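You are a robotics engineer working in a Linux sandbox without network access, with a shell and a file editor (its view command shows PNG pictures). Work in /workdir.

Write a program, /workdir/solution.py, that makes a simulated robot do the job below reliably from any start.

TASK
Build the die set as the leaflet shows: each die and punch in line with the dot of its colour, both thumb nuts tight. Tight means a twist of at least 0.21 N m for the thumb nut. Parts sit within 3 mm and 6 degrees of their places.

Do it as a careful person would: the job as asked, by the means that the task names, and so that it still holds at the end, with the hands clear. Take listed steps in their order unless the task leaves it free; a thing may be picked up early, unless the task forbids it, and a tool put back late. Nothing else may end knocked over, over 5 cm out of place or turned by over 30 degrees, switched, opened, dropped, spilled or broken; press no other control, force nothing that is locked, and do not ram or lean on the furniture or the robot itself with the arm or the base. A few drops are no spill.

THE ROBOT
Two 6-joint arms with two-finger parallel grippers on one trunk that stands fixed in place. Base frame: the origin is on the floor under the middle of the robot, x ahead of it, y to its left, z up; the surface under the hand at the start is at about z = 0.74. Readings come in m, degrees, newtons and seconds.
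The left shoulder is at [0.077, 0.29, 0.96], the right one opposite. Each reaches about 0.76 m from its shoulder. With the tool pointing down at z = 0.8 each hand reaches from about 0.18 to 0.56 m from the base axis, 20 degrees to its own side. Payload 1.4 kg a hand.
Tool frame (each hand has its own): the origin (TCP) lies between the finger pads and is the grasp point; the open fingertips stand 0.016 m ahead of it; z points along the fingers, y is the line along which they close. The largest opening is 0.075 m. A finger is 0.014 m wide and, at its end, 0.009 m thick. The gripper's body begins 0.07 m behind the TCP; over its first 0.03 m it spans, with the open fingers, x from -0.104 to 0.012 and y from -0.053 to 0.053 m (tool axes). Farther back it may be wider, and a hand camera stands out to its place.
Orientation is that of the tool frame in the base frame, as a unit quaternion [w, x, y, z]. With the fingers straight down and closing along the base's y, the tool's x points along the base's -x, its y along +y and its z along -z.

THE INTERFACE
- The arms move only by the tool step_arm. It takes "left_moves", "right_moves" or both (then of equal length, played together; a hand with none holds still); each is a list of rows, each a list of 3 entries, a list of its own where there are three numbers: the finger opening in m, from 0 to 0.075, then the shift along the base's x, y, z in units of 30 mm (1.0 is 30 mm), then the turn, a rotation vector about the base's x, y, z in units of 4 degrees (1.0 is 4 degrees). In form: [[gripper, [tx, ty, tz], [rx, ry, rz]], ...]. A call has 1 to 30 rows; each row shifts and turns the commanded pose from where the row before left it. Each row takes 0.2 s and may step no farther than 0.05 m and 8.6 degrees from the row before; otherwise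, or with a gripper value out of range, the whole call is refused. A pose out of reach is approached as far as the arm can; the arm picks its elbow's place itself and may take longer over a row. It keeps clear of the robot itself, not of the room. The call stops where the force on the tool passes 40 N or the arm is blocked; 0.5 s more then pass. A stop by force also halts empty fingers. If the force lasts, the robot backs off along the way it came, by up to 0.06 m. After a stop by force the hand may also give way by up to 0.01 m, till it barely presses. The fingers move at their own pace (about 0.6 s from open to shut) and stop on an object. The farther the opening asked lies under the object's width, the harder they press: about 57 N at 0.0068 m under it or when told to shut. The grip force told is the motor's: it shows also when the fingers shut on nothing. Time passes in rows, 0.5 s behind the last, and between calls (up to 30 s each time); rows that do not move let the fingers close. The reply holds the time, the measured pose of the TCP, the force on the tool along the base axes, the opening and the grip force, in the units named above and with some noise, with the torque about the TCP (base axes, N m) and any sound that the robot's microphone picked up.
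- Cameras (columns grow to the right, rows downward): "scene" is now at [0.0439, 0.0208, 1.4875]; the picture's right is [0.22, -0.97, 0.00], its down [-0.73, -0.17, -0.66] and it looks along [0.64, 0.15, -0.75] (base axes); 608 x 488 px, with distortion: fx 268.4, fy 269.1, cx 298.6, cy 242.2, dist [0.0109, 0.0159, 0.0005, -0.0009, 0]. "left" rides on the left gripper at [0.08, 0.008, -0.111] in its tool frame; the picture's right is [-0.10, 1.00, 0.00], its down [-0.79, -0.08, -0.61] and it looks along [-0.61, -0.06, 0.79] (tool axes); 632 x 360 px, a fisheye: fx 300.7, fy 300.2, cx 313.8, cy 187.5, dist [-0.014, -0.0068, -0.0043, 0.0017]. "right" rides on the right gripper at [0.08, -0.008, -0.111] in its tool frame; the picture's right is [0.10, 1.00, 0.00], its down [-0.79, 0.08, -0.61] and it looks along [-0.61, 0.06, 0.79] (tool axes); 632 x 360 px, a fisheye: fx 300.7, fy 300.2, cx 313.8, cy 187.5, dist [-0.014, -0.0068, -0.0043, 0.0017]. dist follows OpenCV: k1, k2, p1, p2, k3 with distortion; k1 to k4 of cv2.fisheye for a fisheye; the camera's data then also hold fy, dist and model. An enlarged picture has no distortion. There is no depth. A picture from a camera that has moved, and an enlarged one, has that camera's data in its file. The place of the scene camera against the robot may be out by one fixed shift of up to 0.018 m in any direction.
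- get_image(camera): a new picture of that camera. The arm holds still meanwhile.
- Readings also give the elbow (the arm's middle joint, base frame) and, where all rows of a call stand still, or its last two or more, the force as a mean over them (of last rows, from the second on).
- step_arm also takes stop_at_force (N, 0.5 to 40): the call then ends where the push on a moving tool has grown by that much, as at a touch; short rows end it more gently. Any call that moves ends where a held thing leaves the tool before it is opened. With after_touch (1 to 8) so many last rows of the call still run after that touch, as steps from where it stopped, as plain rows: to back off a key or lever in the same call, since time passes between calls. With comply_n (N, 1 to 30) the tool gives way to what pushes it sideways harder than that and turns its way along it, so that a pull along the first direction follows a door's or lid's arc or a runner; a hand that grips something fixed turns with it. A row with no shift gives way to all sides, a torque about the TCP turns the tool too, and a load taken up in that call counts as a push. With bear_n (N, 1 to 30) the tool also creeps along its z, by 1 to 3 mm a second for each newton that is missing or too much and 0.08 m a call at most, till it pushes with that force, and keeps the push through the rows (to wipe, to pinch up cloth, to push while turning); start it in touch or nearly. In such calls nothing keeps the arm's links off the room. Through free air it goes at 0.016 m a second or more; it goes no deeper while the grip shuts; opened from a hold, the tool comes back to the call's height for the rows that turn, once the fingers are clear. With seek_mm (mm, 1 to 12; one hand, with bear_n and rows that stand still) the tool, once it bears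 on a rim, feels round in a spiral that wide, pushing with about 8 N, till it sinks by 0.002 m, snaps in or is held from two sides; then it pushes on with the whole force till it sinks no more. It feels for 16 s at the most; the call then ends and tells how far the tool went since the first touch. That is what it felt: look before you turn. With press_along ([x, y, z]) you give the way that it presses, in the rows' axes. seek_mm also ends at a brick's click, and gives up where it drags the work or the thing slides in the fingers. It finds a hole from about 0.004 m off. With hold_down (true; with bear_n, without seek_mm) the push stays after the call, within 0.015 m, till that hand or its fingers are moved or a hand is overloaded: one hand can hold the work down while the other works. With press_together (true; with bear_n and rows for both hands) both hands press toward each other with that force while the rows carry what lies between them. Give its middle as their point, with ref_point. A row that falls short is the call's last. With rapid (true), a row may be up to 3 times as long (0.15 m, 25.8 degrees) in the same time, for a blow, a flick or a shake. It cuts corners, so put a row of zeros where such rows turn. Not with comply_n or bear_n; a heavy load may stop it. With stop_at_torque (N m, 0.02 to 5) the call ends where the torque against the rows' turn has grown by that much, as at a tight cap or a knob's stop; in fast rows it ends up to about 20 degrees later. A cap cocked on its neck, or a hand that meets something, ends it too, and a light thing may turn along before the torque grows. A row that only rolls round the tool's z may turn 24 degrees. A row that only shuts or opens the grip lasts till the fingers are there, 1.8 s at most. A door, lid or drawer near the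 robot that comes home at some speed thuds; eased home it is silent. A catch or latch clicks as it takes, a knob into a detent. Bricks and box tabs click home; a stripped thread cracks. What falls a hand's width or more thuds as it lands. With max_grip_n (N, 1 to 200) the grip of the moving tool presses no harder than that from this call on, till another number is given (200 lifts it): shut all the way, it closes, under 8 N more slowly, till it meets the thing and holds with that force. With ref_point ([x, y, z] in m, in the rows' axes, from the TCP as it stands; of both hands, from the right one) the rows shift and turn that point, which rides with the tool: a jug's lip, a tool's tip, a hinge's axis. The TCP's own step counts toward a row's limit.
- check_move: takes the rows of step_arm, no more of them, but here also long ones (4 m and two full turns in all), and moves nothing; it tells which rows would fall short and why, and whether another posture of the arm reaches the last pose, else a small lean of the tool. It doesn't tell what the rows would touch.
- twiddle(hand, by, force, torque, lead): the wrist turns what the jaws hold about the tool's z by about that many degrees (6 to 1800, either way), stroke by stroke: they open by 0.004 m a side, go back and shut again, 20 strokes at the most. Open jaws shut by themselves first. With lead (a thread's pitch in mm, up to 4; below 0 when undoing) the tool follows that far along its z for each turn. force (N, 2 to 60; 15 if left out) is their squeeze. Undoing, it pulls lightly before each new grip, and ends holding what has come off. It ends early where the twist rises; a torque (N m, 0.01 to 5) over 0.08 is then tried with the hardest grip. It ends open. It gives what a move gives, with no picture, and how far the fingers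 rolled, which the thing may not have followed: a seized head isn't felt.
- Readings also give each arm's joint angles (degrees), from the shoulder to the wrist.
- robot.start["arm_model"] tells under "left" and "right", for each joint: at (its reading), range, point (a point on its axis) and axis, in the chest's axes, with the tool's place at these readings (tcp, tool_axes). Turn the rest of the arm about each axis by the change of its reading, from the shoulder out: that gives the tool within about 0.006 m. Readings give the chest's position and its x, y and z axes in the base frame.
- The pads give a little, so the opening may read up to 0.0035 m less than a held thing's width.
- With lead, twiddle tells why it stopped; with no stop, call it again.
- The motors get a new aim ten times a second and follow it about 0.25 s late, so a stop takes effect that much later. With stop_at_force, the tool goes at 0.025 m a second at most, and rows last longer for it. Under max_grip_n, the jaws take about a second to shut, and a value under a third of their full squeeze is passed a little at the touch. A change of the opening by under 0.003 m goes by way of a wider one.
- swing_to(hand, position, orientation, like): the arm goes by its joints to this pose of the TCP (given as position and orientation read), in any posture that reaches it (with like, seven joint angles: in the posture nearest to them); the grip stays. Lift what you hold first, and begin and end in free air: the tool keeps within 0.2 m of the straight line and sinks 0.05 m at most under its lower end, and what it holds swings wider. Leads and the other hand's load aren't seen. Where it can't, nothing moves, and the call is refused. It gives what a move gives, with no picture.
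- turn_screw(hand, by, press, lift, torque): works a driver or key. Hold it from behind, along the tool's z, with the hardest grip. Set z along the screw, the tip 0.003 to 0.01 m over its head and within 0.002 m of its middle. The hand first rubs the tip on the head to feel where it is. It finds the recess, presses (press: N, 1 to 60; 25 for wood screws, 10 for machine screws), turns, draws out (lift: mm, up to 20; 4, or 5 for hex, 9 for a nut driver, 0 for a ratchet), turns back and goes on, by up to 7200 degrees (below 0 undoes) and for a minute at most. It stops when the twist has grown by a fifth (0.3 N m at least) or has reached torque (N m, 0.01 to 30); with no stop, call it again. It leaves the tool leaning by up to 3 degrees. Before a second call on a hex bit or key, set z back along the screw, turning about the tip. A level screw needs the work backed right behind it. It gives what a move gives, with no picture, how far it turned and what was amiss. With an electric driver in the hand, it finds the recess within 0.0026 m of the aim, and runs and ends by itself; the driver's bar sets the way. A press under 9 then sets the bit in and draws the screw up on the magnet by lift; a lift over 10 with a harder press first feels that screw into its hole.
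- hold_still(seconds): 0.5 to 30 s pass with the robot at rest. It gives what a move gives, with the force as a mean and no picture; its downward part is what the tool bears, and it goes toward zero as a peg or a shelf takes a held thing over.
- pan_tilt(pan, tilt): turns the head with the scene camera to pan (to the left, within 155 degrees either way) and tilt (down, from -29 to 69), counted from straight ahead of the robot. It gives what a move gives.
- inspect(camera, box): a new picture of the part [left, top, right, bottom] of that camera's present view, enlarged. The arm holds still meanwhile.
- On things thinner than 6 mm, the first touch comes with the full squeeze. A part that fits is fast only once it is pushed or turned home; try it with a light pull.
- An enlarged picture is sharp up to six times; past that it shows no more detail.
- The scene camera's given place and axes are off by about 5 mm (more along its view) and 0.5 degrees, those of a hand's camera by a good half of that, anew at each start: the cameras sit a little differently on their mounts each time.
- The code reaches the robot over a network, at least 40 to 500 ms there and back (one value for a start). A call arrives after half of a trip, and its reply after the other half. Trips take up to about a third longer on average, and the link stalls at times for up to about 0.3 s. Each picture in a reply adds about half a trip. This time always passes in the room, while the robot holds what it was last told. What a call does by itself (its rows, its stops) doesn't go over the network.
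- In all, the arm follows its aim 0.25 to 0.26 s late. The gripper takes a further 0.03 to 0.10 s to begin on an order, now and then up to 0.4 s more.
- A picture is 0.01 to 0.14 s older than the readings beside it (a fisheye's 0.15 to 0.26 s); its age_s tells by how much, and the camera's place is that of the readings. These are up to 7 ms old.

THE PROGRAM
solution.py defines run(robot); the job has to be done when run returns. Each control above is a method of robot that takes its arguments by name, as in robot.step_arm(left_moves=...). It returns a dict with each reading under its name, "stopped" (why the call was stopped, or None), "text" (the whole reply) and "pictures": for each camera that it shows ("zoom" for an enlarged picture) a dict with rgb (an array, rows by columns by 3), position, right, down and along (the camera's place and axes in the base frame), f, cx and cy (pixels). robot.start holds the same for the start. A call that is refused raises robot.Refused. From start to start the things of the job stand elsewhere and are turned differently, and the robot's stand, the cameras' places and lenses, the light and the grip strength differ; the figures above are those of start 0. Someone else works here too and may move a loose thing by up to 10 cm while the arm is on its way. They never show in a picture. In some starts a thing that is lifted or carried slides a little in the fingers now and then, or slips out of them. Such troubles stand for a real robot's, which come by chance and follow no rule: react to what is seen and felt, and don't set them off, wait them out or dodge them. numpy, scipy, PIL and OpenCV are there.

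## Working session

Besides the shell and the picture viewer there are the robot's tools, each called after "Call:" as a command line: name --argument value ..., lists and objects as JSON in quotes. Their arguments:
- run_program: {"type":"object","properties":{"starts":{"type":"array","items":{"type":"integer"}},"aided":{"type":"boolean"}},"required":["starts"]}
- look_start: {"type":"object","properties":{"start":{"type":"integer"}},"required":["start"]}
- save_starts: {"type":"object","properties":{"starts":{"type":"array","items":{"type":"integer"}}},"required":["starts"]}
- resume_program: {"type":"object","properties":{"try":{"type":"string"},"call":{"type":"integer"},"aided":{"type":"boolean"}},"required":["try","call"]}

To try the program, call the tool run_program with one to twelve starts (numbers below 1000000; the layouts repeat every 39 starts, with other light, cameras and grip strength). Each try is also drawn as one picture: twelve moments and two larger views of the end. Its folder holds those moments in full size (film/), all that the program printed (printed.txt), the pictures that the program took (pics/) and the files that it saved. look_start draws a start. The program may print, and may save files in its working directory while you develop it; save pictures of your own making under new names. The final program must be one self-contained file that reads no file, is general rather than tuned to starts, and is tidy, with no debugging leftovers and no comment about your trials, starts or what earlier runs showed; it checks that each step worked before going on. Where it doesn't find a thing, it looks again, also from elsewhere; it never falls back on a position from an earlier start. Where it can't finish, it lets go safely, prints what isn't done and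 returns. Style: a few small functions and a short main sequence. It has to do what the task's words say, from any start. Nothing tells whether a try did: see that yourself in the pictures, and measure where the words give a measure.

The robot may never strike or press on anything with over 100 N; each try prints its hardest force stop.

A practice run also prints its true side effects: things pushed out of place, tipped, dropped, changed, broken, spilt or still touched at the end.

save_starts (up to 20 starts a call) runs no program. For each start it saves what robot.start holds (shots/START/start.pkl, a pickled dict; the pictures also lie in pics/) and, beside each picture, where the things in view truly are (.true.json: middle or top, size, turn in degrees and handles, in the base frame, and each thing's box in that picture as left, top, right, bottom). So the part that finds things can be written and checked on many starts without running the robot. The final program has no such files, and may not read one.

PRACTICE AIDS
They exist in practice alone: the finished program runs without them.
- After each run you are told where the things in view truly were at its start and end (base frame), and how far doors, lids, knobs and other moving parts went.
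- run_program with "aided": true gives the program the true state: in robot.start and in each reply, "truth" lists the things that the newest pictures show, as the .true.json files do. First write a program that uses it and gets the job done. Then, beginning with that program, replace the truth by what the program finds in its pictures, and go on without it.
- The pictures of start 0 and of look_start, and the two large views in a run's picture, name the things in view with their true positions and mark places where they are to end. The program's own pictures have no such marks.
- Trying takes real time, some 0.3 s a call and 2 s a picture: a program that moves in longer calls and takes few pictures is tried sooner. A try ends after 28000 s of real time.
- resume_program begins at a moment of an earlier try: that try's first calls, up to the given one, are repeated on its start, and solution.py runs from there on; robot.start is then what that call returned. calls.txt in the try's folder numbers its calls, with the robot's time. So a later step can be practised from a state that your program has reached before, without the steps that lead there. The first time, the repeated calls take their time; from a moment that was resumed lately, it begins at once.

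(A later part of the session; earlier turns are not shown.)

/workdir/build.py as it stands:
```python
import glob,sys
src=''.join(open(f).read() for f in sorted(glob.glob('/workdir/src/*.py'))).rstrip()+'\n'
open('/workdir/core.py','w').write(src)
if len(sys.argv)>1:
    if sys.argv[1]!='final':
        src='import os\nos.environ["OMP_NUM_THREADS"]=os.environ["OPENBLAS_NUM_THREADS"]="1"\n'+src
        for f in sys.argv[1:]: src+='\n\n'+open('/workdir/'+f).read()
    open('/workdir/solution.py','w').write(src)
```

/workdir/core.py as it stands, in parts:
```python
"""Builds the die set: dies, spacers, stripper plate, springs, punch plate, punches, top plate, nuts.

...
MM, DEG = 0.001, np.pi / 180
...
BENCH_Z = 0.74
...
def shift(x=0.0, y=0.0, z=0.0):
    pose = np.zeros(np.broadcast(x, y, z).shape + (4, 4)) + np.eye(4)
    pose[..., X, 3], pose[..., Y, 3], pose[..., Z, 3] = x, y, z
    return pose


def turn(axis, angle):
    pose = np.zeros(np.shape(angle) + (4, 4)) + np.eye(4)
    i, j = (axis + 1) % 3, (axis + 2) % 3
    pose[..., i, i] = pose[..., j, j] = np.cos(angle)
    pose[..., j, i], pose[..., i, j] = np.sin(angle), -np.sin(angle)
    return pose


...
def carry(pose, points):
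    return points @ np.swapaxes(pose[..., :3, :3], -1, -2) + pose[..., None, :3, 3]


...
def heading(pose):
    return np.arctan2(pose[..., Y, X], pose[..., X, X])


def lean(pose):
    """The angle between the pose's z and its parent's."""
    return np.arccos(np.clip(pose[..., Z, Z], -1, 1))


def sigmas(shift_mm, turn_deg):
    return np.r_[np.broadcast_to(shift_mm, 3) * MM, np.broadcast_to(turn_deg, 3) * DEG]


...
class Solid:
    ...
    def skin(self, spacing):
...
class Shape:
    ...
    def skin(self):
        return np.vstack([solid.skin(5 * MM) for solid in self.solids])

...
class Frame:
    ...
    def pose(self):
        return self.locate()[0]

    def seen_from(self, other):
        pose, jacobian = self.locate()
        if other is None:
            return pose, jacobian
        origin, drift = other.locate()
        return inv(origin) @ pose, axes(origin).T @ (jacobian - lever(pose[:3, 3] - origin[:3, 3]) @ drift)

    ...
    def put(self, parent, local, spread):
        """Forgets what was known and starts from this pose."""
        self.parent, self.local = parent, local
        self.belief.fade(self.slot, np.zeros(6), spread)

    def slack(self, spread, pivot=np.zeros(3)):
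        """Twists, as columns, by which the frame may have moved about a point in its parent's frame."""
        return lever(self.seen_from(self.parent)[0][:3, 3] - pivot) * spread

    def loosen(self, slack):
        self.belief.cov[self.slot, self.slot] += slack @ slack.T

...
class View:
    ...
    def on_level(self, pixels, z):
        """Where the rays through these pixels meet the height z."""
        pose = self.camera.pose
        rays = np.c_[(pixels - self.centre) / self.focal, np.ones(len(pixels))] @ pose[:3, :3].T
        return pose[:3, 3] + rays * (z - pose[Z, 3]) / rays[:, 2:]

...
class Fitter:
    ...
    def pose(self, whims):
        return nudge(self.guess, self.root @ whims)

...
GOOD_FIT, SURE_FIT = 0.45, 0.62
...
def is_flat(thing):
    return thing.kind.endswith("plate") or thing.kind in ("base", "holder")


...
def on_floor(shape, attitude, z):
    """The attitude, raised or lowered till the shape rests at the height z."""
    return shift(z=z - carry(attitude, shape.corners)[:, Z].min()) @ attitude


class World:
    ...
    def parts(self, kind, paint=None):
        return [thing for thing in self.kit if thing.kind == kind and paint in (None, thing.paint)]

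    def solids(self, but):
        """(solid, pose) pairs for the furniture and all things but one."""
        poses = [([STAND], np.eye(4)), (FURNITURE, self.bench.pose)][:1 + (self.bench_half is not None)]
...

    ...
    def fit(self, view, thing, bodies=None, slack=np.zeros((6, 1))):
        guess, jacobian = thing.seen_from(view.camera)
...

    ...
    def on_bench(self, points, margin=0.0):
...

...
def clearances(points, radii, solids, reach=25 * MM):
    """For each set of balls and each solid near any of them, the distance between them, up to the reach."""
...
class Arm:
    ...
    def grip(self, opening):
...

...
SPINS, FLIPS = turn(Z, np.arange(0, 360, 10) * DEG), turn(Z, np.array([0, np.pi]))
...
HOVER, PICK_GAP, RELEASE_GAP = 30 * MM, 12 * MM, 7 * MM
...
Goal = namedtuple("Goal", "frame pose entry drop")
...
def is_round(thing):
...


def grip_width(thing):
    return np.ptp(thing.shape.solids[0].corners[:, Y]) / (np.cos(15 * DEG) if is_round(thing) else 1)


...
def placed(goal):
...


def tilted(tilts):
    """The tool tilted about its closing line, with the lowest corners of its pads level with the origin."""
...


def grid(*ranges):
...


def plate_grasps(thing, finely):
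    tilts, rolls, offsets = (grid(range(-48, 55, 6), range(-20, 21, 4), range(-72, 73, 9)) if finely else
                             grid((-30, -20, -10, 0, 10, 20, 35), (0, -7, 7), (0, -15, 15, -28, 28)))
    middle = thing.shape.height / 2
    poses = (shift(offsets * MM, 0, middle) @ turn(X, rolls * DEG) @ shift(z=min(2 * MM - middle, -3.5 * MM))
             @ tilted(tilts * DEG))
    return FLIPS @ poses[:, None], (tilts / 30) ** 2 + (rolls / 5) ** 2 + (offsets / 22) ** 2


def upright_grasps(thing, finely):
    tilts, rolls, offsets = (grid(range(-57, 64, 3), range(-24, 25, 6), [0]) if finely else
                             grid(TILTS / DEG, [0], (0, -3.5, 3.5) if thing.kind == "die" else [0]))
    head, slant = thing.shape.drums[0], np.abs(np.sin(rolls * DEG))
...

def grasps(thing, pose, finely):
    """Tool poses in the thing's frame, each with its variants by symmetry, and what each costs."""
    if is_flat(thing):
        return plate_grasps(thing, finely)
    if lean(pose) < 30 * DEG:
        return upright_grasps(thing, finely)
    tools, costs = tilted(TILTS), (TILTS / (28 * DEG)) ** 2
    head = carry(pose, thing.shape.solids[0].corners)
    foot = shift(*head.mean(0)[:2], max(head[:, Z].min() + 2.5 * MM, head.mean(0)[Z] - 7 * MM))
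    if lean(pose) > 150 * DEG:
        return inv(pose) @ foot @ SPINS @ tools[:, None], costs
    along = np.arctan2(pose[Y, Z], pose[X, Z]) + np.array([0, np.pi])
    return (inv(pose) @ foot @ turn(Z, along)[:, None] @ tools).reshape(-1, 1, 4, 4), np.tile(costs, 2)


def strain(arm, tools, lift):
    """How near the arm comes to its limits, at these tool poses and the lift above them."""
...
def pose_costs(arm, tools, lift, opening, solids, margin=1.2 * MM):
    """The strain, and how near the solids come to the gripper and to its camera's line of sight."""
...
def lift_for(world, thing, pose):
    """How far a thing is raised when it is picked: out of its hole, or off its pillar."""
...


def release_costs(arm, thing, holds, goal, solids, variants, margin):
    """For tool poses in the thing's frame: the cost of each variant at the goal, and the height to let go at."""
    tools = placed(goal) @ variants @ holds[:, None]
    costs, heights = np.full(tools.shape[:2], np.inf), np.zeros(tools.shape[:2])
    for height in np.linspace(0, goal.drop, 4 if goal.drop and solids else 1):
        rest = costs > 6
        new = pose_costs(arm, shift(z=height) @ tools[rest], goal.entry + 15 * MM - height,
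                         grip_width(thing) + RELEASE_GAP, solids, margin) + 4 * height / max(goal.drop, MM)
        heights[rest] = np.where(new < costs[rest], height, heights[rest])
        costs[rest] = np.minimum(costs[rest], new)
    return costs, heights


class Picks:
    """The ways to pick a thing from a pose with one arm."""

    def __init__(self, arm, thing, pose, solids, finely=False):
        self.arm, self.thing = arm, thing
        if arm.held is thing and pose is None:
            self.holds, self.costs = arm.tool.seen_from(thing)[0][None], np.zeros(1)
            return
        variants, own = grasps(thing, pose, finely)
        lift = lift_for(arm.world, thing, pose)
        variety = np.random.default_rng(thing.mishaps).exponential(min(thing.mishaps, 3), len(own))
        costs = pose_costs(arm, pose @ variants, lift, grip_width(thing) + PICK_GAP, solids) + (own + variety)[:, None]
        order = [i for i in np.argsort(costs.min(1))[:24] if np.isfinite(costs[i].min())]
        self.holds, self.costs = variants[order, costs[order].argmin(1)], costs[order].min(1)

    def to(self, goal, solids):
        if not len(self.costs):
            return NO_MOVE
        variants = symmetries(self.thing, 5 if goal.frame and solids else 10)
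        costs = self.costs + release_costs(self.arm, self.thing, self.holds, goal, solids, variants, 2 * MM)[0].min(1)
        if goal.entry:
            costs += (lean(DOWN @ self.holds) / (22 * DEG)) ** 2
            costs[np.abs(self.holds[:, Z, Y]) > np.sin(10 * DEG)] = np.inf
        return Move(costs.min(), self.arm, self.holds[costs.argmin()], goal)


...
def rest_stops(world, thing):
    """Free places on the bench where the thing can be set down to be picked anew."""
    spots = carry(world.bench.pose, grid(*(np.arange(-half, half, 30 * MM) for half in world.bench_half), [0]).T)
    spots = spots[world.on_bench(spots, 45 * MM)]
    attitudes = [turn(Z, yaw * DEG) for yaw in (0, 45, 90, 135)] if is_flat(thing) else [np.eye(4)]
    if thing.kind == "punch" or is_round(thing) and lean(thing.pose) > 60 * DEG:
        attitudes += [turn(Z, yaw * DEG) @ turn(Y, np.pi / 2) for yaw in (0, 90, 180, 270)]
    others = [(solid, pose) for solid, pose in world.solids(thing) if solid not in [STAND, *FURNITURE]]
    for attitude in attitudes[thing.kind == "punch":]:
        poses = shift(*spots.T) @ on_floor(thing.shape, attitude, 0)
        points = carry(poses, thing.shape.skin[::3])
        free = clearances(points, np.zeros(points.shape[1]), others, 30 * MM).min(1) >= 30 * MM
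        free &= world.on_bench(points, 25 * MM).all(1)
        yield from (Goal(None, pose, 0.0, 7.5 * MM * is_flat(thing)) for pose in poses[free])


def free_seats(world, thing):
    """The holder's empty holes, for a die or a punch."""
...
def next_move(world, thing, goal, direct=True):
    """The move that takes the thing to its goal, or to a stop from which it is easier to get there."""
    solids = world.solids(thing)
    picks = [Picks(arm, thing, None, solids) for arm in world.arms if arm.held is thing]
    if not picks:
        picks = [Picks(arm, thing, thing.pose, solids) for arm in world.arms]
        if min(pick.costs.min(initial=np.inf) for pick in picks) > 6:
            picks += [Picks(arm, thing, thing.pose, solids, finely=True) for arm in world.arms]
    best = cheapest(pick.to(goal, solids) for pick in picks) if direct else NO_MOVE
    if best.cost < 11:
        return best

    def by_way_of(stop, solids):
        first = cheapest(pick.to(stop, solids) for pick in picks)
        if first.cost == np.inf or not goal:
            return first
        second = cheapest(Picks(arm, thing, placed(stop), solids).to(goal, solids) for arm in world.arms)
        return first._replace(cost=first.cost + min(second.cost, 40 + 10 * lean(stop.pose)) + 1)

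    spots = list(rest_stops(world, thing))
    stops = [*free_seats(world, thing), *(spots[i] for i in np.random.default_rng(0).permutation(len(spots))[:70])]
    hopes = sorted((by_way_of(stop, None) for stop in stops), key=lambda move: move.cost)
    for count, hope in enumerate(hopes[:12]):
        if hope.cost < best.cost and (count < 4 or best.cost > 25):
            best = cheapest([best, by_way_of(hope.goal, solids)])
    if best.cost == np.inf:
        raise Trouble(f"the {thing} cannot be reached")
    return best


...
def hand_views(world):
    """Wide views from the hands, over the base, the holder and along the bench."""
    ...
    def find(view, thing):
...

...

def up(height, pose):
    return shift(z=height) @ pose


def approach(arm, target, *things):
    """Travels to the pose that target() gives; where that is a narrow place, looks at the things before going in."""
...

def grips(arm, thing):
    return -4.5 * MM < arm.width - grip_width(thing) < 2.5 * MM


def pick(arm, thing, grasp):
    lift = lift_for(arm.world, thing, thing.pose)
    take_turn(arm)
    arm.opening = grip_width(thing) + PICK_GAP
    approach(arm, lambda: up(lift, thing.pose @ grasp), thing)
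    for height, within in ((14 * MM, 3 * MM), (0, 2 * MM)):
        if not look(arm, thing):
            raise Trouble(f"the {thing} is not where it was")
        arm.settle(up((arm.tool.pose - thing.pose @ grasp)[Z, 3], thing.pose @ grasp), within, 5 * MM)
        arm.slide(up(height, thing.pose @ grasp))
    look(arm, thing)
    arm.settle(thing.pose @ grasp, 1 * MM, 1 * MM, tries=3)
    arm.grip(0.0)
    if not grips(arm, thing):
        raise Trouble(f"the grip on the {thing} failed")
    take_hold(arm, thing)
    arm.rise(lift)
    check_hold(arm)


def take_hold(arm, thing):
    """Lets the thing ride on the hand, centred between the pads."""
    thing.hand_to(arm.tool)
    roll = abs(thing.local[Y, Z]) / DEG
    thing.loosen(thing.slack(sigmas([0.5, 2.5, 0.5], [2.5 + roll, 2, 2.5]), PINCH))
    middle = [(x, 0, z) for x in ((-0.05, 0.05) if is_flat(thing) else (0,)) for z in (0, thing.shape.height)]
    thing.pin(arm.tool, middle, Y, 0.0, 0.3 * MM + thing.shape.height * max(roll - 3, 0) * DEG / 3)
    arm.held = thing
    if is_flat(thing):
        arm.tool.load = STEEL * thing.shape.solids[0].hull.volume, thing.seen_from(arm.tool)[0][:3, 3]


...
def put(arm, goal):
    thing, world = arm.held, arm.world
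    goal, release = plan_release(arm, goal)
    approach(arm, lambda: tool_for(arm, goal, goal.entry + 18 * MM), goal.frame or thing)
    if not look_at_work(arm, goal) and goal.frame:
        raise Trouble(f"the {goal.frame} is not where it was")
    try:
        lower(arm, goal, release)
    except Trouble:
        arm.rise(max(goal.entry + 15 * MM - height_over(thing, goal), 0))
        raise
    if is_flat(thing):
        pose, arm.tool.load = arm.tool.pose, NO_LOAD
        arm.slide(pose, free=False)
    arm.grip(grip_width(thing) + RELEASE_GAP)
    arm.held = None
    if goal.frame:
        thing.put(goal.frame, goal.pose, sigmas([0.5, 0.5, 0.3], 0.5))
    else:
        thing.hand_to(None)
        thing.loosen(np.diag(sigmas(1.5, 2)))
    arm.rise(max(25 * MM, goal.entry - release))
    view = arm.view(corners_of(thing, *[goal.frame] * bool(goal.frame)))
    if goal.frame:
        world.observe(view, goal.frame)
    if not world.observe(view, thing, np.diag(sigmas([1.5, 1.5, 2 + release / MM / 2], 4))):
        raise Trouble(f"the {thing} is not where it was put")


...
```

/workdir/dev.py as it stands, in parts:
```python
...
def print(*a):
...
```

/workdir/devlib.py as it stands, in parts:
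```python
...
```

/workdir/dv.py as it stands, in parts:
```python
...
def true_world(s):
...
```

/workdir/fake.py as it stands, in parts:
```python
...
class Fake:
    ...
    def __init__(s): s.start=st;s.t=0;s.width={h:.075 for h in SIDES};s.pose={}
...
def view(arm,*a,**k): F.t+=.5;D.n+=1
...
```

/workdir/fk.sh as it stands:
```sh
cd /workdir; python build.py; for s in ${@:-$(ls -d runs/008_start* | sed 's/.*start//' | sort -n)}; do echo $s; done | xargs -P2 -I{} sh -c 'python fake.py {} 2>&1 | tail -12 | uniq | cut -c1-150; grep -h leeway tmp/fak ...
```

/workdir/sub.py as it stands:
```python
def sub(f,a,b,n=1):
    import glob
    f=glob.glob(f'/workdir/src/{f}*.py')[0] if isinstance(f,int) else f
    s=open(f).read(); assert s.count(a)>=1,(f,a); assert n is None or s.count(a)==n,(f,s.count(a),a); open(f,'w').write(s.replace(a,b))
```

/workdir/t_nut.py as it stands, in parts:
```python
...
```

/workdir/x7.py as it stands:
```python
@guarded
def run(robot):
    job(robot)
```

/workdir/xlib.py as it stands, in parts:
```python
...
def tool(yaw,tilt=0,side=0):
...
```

View /workdir/tmp/a.png

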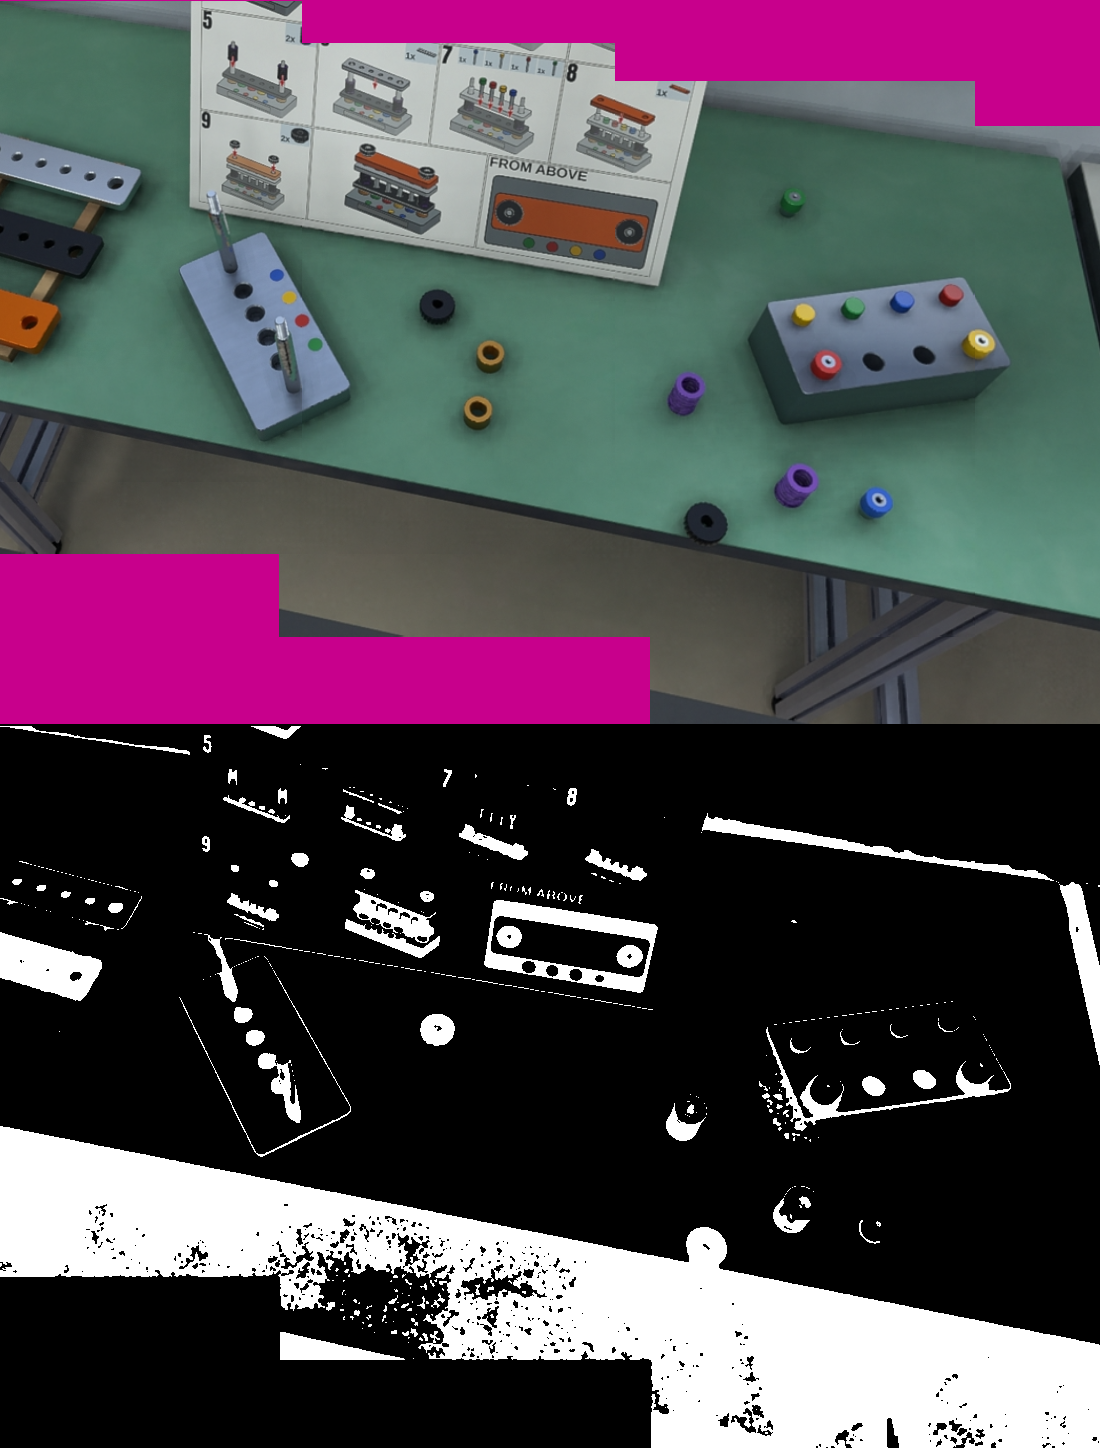

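```bash
cd /workdir && python - <<'E'
from sub import sub
sub(50,'''        over_bench = self.on_bench(view.on_level(pixels.reshape(-1, 2), BENCH_Z + 20 * MM), -20 * MM)
''','''        over_bench = np.any([self.on_bench(view.on_level(pixels.reshape(-1, 2), BENCH_Z + z), 2 * MM)
                             for z in (0, 40 * MM)], axis=0)
''')
sub(50,"if other.score > fit.score + (0 if upright else 0.1):","if other.score > (fit.score if upright else max(fit.score + 0.1, SURE_FIT - 0.04)):")
sub(80,'''    if wanted not in seen and not any(find(view, wanted) for view in hand_views(world)):
        wanted.found = False
''','''    doubted = wanted not in seen or wanted.mishaps % 3 == 2
    if doubted and not any(find(view, wanted) for view in hand_views(world)) and wanted not in seen:
        wanted.found = False
''')
E
python build.py; (python t_nut.py 0 2 3 5 7 9 > tmp/o1 &  python t_nut.py 10 11 12 13 16 18 > tmp/o2; wait; cat tmp/o1 tmp/o2); rm tmp/w2.pkl
python - <<'E'
from dv import *
w=true_world(16);t=w.parts('punch plate')[0];w.parts('stripper plate')[0].found=False;arm=w.arms[0];S=w.solids(t)
for sk in (0,-12,12,-20,20,-28,28,-36,36):
    tilts,rolls,offs=grid(range(-54,55,6),range(-16,17,4),range(-45,46,9))
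    P=(shift(offs*MM,0,.005)@turn(Z,sk*DEG)@turn(X,rolls*DEG)@shift(z=-.0035)@tilted(tilts*DEG));P=FLIPS@P[:,None]
    op=min(42/np.cos(sk*DEG)+14*np.tan(abs(sk)*DEG)+12,75)*MM
    c0=strain(arm,t.pose@P,HOVER);c=pose_costs(arm,t.pose@P,HOVER,op,S)
    o=np.argsort((c+((rolls/5)**2+(offs/22)**2+(tilts/30)**2)[:,None]).min(1))[:3]
    print(sk,np.isfinite(c0).sum(),np.isfinite(c).sum(),[(tilts[i],rolls[i],offs[i],c[i].min().round(1)) for i in o if np.isfinite(c[i].min())].__repr__().replace('np.float64',''))
E
```

```text
0 black nut [0.74] [0.47 0.31] L0; black nut [0.73] [ 0.41 -0.27] L0
2 green punch [0.58, 0.43] [ 0.49 -0.24] L0; black nut [0.75] [0.46 0.08] L0; black nut [0.64] [ 0.32 -0.15] L0
3 black nut [0.76] [ 0.36 -0.27] L0; black nut [0.73] [0.28 0.13] L0
5 black nut [0.74] [0.4  0.02] L0; black nut [0.72] [ 0.63 -0.28] L0
7 orange top plate [0.73] [0.27 0.64] L24; green punch [0.54, 0.33] [ 0.42 -0.03] L0; black nut [0.78] [ 0.3  -0.08] L0; black nut [0.69] [ 0.49 -0.01] L0
9 black nut [0.72] [ 0.56 -0.21] L0; black nut [0.66] [ 0.29 -0.18] L0
10 black nut [0.73] [ 0.58 -0.18] L0; black nut [0.68] [ 0.36 -0.05] L0
11 black nut [0.71] [ 0.37 -0.04] L0; black nut [0.7] [ 0.64 -0.23] L0
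12 black nut [0.75] [ 0.5 -0.2] L0; black nut [0.74] [0.5  0.07] L0
13 black nut [0.73] [ 0.44 -0.04] L0; black nut [0.68] [ 0.65 -0.19] L0
16 black nut [0.72] [0.37 0.02] L0; black nut [0.66] [ 0.41 -0.14] L0
18 black nut [0.75] [ 0.55 -0.06] L0; black nut [0.73] [ 0.34 -0.13] L0
0 35 0 []
-12 145 3 [((30.0), (-16.0), (-18.0), (8.0)), ((30.0), (-16.0), (-27.0), (9.1)), ((30.0), (-16.0), (-36.0), (15.1))]
12 0 0 []
-20 162 5 [((36.0), (-12.0), (-9.0), (3.5)), ((36.0), (-12.0), (-18.0), (3.3)), ((36.0), (-12.0), (0.0), (4.4))]
20 0 0 []
-28 220 42 [((42.0), (-4.0), (-9.0), (2.3)), ((42.0), (-4.0), (0.0), (2.7)), ((42.0), (-4.0), (-18.0), (2.6))]
28 0 0 []
-36 273 92 [((48.0), (0.0), (0.0), (1.6)), ((48.0), (0.0), (9.0), (1.7)), ((42.0), (0.0), (-9.0), (2.3))]
36 0 0 []
```

```bash
cd /workdir && cat > p2.py <<'E'
from sub import sub
sub(70,'''def grip_width(thing):
    return np.ptp(thing.shape.solids[0].corners[:, Y]) / (np.cos(15 * DEG) if is_round(thing) else 1)
''','''def grip_width(thing, holds=np.eye(4)):
    """The opening that fits the thing; a plate needs more if the tool poses in its frame lie askew."""
    width, skew = np.ptp(thing.shape.solids[0].corners[:, Y]), np.abs(holds[..., X, Y]).max(initial=0)
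    return width / np.cos(15 * DEG) if is_round(thing) else (width + 14 * MM * skew) / np.sqrt(1 - skew ** 2)
''')
sub(70,'''def plate_grasps(thing, finely):
    tilts, rolls, offsets = (grid(range(-48, 55, 6), range(-20, 21, 4), range(-72, 73, 9)) if finely else
                             grid((-30, -20, -10, 0, 10, 20, 35), (0, -7, 7), (0, -15, 15, -28, 28)))
    middle = thing.shape.height / 2
    poses = (shift(offsets * MM, 0, middle) @ turn(X, rolls * DEG) @ shift(z=min(2 * MM - middle, -3.5 * MM))
             @ tilted(tilts * DEG))
    return FLIPS @ poses[:, None], (tilts / 30) ** 2 + (rolls / 5) ** 2 + (offsets / 22) ** 2


def upright_grasps(thing, finely):
    tilts, rolls, offsets = (grid(range(-57, 64, 3), range(-24, 25, 6), [0]) if finely else
''','''def plate_grasps(thing, effort):
    tilts, rolls, offsets, skews = grid(*[
        ((-30, -20, -10, 0, 10, 20, 35), (0, -7, 7), (0, -15, 15, -28, 28), [0]),
        (range(-48, 55, 6), range(-20, 21, 4), range(-72, 73, 9), [0]),
        (range(-48, 55, 6), range(-12, 13, 4), range(-27, 28, 9), (-33, -26, 26, 33))][effort])
    middle = thing.shape.height / 2
    poses = (shift(offsets * MM, 0, middle) @ turn(Z, skews * DEG) @ turn(X, rolls * DEG)
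             @ shift(z=min(2 * MM - middle, -3.5 * MM)) @ tilted(tilts * DEG))
    return FLIPS @ poses[:, None], (tilts / 30) ** 2 + (rolls / 5) ** 2 + (offsets / 22) ** 2 + np.abs(skews) / 3


def upright_grasps(thing, effort):
    tilts, rolls, offsets = (grid(range(-57, 64, 3), range(-24, 25, 6), [0]) if effort else
''')
sub(70,'''def grasps(thing, pose, finely):
    """Tool poses in the thing's frame, each with its variants by symmetry, and what each costs."""
    if is_flat(thing):
        return plate_grasps(thing, finely)
    if lean(pose) < 30 * DEG:
        return upright_grasps(thing, finely)
''','''def grasps(thing, pose, effort):
    """Tool poses in the thing's frame, each with its variants by symmetry, and their costs; odder ones with effort."""
    if is_flat(thing):
        return plate_grasps(thing, effort)
    if lean(pose) < 30 * DEG:
        return upright_grasps(thing, effort)
''')
sub(70,"grip_width(thing) + RELEASE_GAP, solids, margin)","grip_width(thing, holds) + RELEASE_GAP, solids, margin)")
sub(70,"def __init__(self, arm, thing, pose, solids, finely=False):","def __init__(self, arm, thing, pose, solids, effort=0):")
sub(70,"variants, own = grasps(thing, pose, finely)\n        lift = lift_for(arm.world, thing, pose)","variants, own = grasps(thing, pose, effort)\n        lift, opening = lift_for(arm.world, thing, pose), grip_width(thing, variants) + PICK_GAP")
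sub(70,"pose @ variants, lift, grip_width(thing) + PICK_GAP, solids)","pose @ variants, lift, opening, solids)")
sub(70,"costs[np.abs(self.holds[:, Z, Y]) > np.sin(10 * DEG)] = np.inf","askew = np.maximum(np.abs(self.holds[:, Z, Y]), np.abs(self.holds[:, X, Y]) * is_flat(self.thing))\n            costs[askew > np.sin(10 * DEG)] = np.inf")
sub(70,'''    if not picks:
        picks = [Picks(arm, thing, thing.pose, solids) for arm in world.arms]
        if min(pick.costs.min(initial=np.inf) for pick in picks) > 6:
            picks += [Picks(arm, thing, thing.pose, solids, finely=True) for arm in world.arms]
''','''    for effort, enough in enumerate((np.inf, 6, 20)[:2 + is_flat(thing)]):
        if min((pick.costs.min(initial=np.inf) for pick in picks), default=np.inf) >= enough:
            picks += [Picks(arm, thing, thing.pose, solids, effort) for arm in world.arms]
''')
sub(80,'''def grips(arm, thing):
    return -4.5 * MM < arm.width - grip_width(thing) < 2.5 * MM
''','''def grips(arm, thing):
    return grip_width(thing) - 4.5 * MM < arm.width < grip_width(thing, arm.tool.seen_from(thing)[0]) + 2.5 * MM
''')
sub(80,"arm.opening = grip_width(thing) + PICK_GAP","arm.opening = grip_width(thing, grasp) + PICK_GAP")
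sub(80,'''    roll = abs(thing.local[Y, Z]) / DEG
    thing.loosen(thing.slack(sigmas([0.5, 2.5, 0.5], [2.5 + roll, 2, 2.5]), PINCH))
    middle = [(x, 0, z) for x in ((-0.05, 0.05) if is_flat(thing) else (0,)) for z in (0, thing.shape.height)]
    thing.pin(arm.tool, middle, Y, 0.0, 0.3 * MM + thing.shape.height * max(roll - 3, 0) * DEG / 3)
''','''    roll, skew = abs(thing.local[Y, Z]) / DEG, abs(thing.local[Y, X]) / DEG * is_flat(thing)
    thing.loosen(thing.slack(sigmas([0.5, 2.5, 0.5], [2.5 + roll + skew / 4, 2, 2.5 + skew / 4]), PINCH))
    middle = [(x, 0, z) for x in ((-0.05, 0.05) if is_flat(thing) else (0,)) for z in (0, thing.shape.height)]
    if skew < 10:
        thing.pin(arm.tool, middle, Y, 0.0, 0.3 * MM + thing.shape.height * max(roll - 3, 0) * DEG / 3)
''')
sub(80,"    arm.grip(grip_width(thing) + RELEASE_GAP)\n","    arm.grip(max(grip_width(thing), arm.width + 1 * MM) + RELEASE_GAP)\n")
E
python p2.py && bash fk.sh 0 2 5 16 18 2>&1 | grep -v '^$'; grep 'PICK.*plate\|PUT.*plate' tmp/fake16/dev.log | cut -c1-100
```

```text
0 calls 640 sim 898s cpu 71s picks 21
188:1.7/6.1 197:1.3/6.6 
2 calls 637 sim 849s cpu 73s picks 21
5 calls 628 sim 862s cpu 58s picks 20
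96:0.4/6.8 
388 the silver punch plate cannot be reached
391 the silver punch plate cannot be reached
395 the silver punch plate cannot be reached
398 the silver punch plate cannot be reached
400 the silver punch plate cannot be reached
404 the silver punch plate cannot be reached
407 the silver punch plate cannot be reached
FAIL the silver punch plate is not in its place
16 calls 407 sim 570s cpu 52s picks 13
18 calls 621 sim 820s cpu 63s picks 20
 236  335.4 PICK black stripper plate left tilt 20 roll -7 [-3.4  1.7 18. ]
 246  351.8 PUT black stripper plate silver base [ 0.  0. 40.]
 345  467.1 PICK silver punch plate left tilt 48 roll 0 [-6.9  4.5 17. ]
 356  487.3 PUT silver punch plate None [ 462.2 -230.7  740. ]
 367  506.7 PICK silver punch plate right tilt 0 roll 0 [-0.5  0.  18. ]
 378  526.7 PUT silver punch plate None [ 462.2 -230.7  740. ]
```

```bash
cd /workdir && cat > p3.py <<'E'
from sub import sub
sub(70,'''    """Free places on the bench where the thing can be set down to be picked anew."""''','''    """Free places on the bench, or a plate's on the rack, where the thing can be set down to be picked anew."""''')
sub(70,'''    others = [(solid, pose) for solid, pose in world.solids(thing) if solid not in [STAND, *FURNITURE]]
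    for attitude in attitudes[thing.kind == "punch":]:
        poses = shift(*spots.T) @ on_floor(thing.shape, attitude, 0)
        points = carry(poses, thing.shape.skin[::3])
        free = clearances(points, np.zeros(points.shape[1]), others, 30 * MM).min(1) >= 30 * MM
        free &= world.on_bench(points, 25 * MM).all(1)
''','''    places = [(shift(*spots.T) @ on_floor(thing.shape, attitude, 0), []) for attitude in attitudes[thing.kind == "punch":]]
    if is_flat(thing) and world.rack.found:
        places.append((world.rack.pose @ shift(0, np.arange(-72, 73, 12) * MM, RAIL_TOP * MM), world.rack.shape.solids))
    for poses, props in places:
        others = [(solid, pose) for solid, pose in world.solids(thing) if solid not in [STAND, *FURNITURE, *props]]
        points, room = carry(poses, thing.shape.skin[::3]), (20 if is_flat(thing) else 30) * MM
        free = clearances(points, np.zeros(points.shape[1]), others, room).min(1) >= room
        free &= world.on_bench(points, 20 * MM).all(1) & (norm(poses[:, :3, 3] - thing.pose[:3, 3], axis=1) > 30 * MM)
''')
sub(70,'''    spots = list(rest_stops(world, thing))
    stops = [*free_seats(world, thing), *(spots[i] for i in np.random.default_rng(0).permutation(len(spots))[:70])]
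''','''    rng, middle = np.random.default_rng(thing.mishaps), (thing.pose[:3, 3] + world.base.pose[:3, 3]) / 2
    spots = sorted(rest_stops(world, thing), key=lambda stop: rng.random() * norm(stop.pose[:3, 3] - middle) ** 2)
    stops = [*free_seats(world, thing), *spots[:70]]
''')
E
python p3.py && bash fk.sh 2>&1 | grep -v '^$'; grep 'PICK.*plate\|PUT.*plate' tmp/fake16/dev.log | cut -c1-100
```

```text
0 calls 640 sim 898s cpu 67s picks 21
188:1.7/6.1 197:1.3/6.6 
2 calls 635 sim 852s cpu 68s picks 21
3 calls 579 sim 757s cpu 44s picks 18
5 calls 628 sim 862s cpu 58s picks 20
96:0.4/6.8 
9 calls 576 sim 785s cpu 39s picks 17
238:0.5/13.5 249:0.7/4.3 
7 calls 620 sim 811s cpu 61s picks 20
211:0.3/9.5 
10 calls 578 sim 803s cpu 36s picks 17
11 calls 660 sim 920s cpu 71s picks 22
293:14.5/-2.5 302:9.8/-2.1 
12 calls 671 sim 940s cpu 74s picks 22
140:0.4/14.1 150:0.4/13.9 
13 calls 664 sim 918s cpu 87s picks 22
16 calls 628 sim 852s cpu 67s picks 20
18 calls 621 sim 820s cpu 71s picks 20
 236  335.4 PICK black stripper plate left tilt 20 roll -7 [-3.4  1.7 18. ]
 246  351.8 PUT black stripper plate silver base [ 0.  0. 40.]
 345  467.1 PICK silver punch plate left tilt 48 roll 0 [-6.9  4.5 17. ]
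 356  487.3 PUT silver punch plate None [401.5 489.2 740. ]
 366  500.7 PICK silver punch plate left tilt -12 roll 0 [73.2  0.  19.1]
 375  511.9 PUT silver punch plate silver base [ 0.  0. 80.]
 406  548.2 PUT green punch silver punch plate [ 37.5   0.  -41. ]
 436  584.7 PUT red punch silver punch plate [ 12.5   0.  -41. ]
 463  615.6 PUT yellow punch silver punch plate [-12.5   0.  -41. ]
 490  645.9 PUT blue punch silver punch plate [-37.5   0.  -41. ]
 511  667.0 PICK orange top plate left tilt 10 roll 0 [-16.9   0.   19.3]
 520  680.8 PUT orange top plate silver base [  0.   0. 100.]
```

```bash
cd /workdir && cat > t9.py <<'E'
from dv import *
w=true_world(16);t=w.parts('punch plate')[0];st=w.parts('stripper plate')[0];st.put(w.base,shift(z=.04),np.zeros(6));arm=w.arms[0];S=w.solids(t)
print('rack',w.rack.found,w.rack.pose[:3,3],heading(w.rack.pose)/DEG)
goal=Goal(w.base,shift(z=.08),.048,.006)
P=Picks(arm,t,t.pose,S,2);print(P.costs[:5])
R=[]
for s in rest_stops(w,t):
    h=P.to(s,None).cost
    if h==np.inf: continue
    h2=Picks(arm,t,placed(s),None).to(goal,None).cost
    R.append((h+h2,s))
R.sort(key=lambda r:r[0]);print(len(R))
for h,s in R[:16]+[r for r in R if r[1].pose[2,3]>.745]: print(round(h,1),s.pose[:3,3],round(heading(s.pose)/DEG),round(P.to(s,S).cost,1),round(Picks(arm,t,placed(s),S).to(goal,S).cost,1))
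E
python t9.py
```

```text
rack True [0.564 0.575 0.74 ] 91.26874674560156
[14.543 14.999 15.211 15.286 15.382]
20
16.0 [0.402 0.489 0.74 ] 90 18.0 4.0
16.0 [0.402 0.519 0.74 ] 90 18.1 4.0
16.0 [0.401 0.549 0.74 ] 90 18.3 4.1
16.1 [0.462 0.429 0.74 ] 0 18.6 4.2
16.1 [0.401 0.579 0.74 ] 90 18.3 4.1
16.1 [0.462 0.459 0.74 ] 0 18.5 3.8
16.2 [0.401 0.609 0.74 ] 90 18.2 4.2
16.5 [0.401 0.639 0.74 ] 90 18.2 4.5
16.7 [0.401 0.669 0.74 ] 90 18.1 4.8
17.5 [0.401 0.699 0.74 ] 90 18.0 6.1
18.4 [0.552 0.574 0.752] 91 15.9 5.5
19.4 [0.564 0.575 0.752] 91 15.7 6.2
20.1 [0.576 0.575 0.752] 91 15.5 7.4
21.0 [0.588 0.575 0.752] 91 15.5 10.4
23.0 [0.6   0.575 0.752] 91 15.6 inf
inf [ 0.642 -0.081  0.74 ] 0 inf inf
18.4 [0.552 0.574 0.752] 91 15.9 5.5
19.4 [0.564 0.575 0.752] 91 15.7 6.2
20.1 [0.576 0.575 0.752] 91 15.5 7.4
21.0 [0.588 0.575 0.752] 91 15.5 10.4
23.0 [0.6   0.575 0.752] 91 15.6 inf
```

```bash
cd /workdir && awk '$1>=345 && $1<=367' tmp/fake16/dev.log | sed 's/  */ /g' | cut -c1-120 | grep -v slide; cat >> t9.py <<'E'
for dz in (0,-.002,-.004):
  for s in R[:1]:
    p=up(dz,placed(s[1]))
    for e in (0,1):
        Q=Picks(arm,t,p,S,e);m=Q.to(goal,S);print(dz,e,Q.costs[:3],m.cost,m.grasp is not None and m.grasp[:3,3])
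E
python t9.py | tail -6
```

```text
 345 467.1 result purple spring [0. 0. 0.] L0.0
 345 467.1 plan cost 23.0 2.0s
 345 467.1 PICK silver punch plate left tilt 48 roll 0 [-6.9 4.5 17. ]
 347 475.8 travel right [-85. -10. 110. 80. 90. 0.] miss [-0. -0. 0. -0. 0. -0.]
 348 480.6 travel left [-19.7 68.3 49.6 20.8 118.1 28.8] miss [ 0. -0. 0. -0. 0. 0.]
 354 485.7 grip 0.0 -> 41.0 0
 356 487.3 hold [-0. 0. 0. 0. -0. -0.]
 356 487.3 PUT silver punch plate None [401.5 489.2 740. ]
 356 487.3 release 0.0
 357 493.0 travel left [-19.9 26. 139.8 -28. 116.4 27.3] miss [ 0. 0. 0. -0. -0. 0.]
 358 493.0 over [-0.5 -0.2 18.1] entry 0 L0.0
 360 494.9 over [-0.3 -0.2 4.1] entry 0 L0.0
 362 496.6 over [-0.2 -0.1 -0.5] entry 0 L0.0
 364 499.3 grip 49.0 -> 49.0 0
 366 500.7 result silver punch plate [-0.1 -0.4 -0.3] L0.1
 366 500.7 plan cost 20.5 2.7s
 366 500.7 PICK silver punch plate left tilt -12 roll 0 [73.2 0. 19.1]
 367 505.2 travel left [-45.2 61.3 59.1 68.2 81.2 45.3] miss [ 0. 0. 0. -0. 0. 0.]
0 0 [3.334 3.497 3.517] 3.995972503429883 [-0.001  0.     0.018]
0 1 [3.321 3.334 3.352] 3.96626447486712 [-0.01   0.     0.018]
-0.002 0 [] inf False
-0.002 1 [] inf False
-0.004 0 [] inf False
-0.004 1 [] inf False
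```

```bash
cd /workdir && python - <<'E'
from sub import sub
sub(70,'''        variants, own = grasps(thing, pose, effort)
''','''        pose = up(max(BENCH_Z - carry(pose, thing.shape.corners)[:, Z].min(), 0), pose)
        variants, own = grasps(thing, pose, effort)
''')
sub(80,'''def up(height, pose):
    return shift(z=height) @ pose


''','')
sub(10,'''def turn(axis, angle):''','''def up(height, pose):
    return shift(z=height) @ pose


def turn(axis, angle):''')
E
grep -n "shift(z=[a-z]*) @" src/*.py | cut -c1-140; bash fk.sh 16 2>&1 | grep -v '^$'; grep 'PICK.*plate\|PUT.*plate' tmp/fake16/dev.log | cut -c1-100 | head -6; python build.py dev.py x7.py
```

```text
src/10_geometry.py:36:    return shift(z=height) @ pose
src/60_arm.py:165:        self.slide(shift(z=height) @ self.tool.pose, stride)
src/70_plan.py:84:    for poses in (tools, shift(z=lift) @ tools):
src/70_plan.py:101:        gaps = arm.gaps(shift(z=height) @ tools[rest], cloud, solids)
src/70_plan.py:123:        new = pose_costs(arm, shift(z=height) @ tools[rest], goal.entry + 15 * MM - height,
16 calls 627 sim 853s cpu 51s picks 20
 236  335.4 PICK black stripper plate left tilt 20 roll -7 [-3.4  1.7 18. ]
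 246  351.8 PUT black stripper plate silver base [ 0.  0. 40.]
 345  467.1 PICK silver punch plate left tilt 48 roll 0 [-6.9  4.5 17. ]
 356  487.3 PUT silver punch plate None [401.5 489.2 740. ]
 366  500.7 PICK silver punch plate left tilt 0 roll 0 [-0.5  0.  18. ]
 375  511.3 PUT silver punch plate silver base [ 0.  0. 80.]
```

```bash
cd /workdir && python - <<'E'
from sub import sub
sub(60,"shift(z=height) @ self.tool.pose","up(height, self.tool.pose)")
sub(70,"shift(z=lift) @ tools)","up(lift, tools))")
sub(70,"shift(z=height) @ tools[rest]","up(height, tools[rest])",2)
E
python build.py dev.py x7.py
```

```text
(no output)
```

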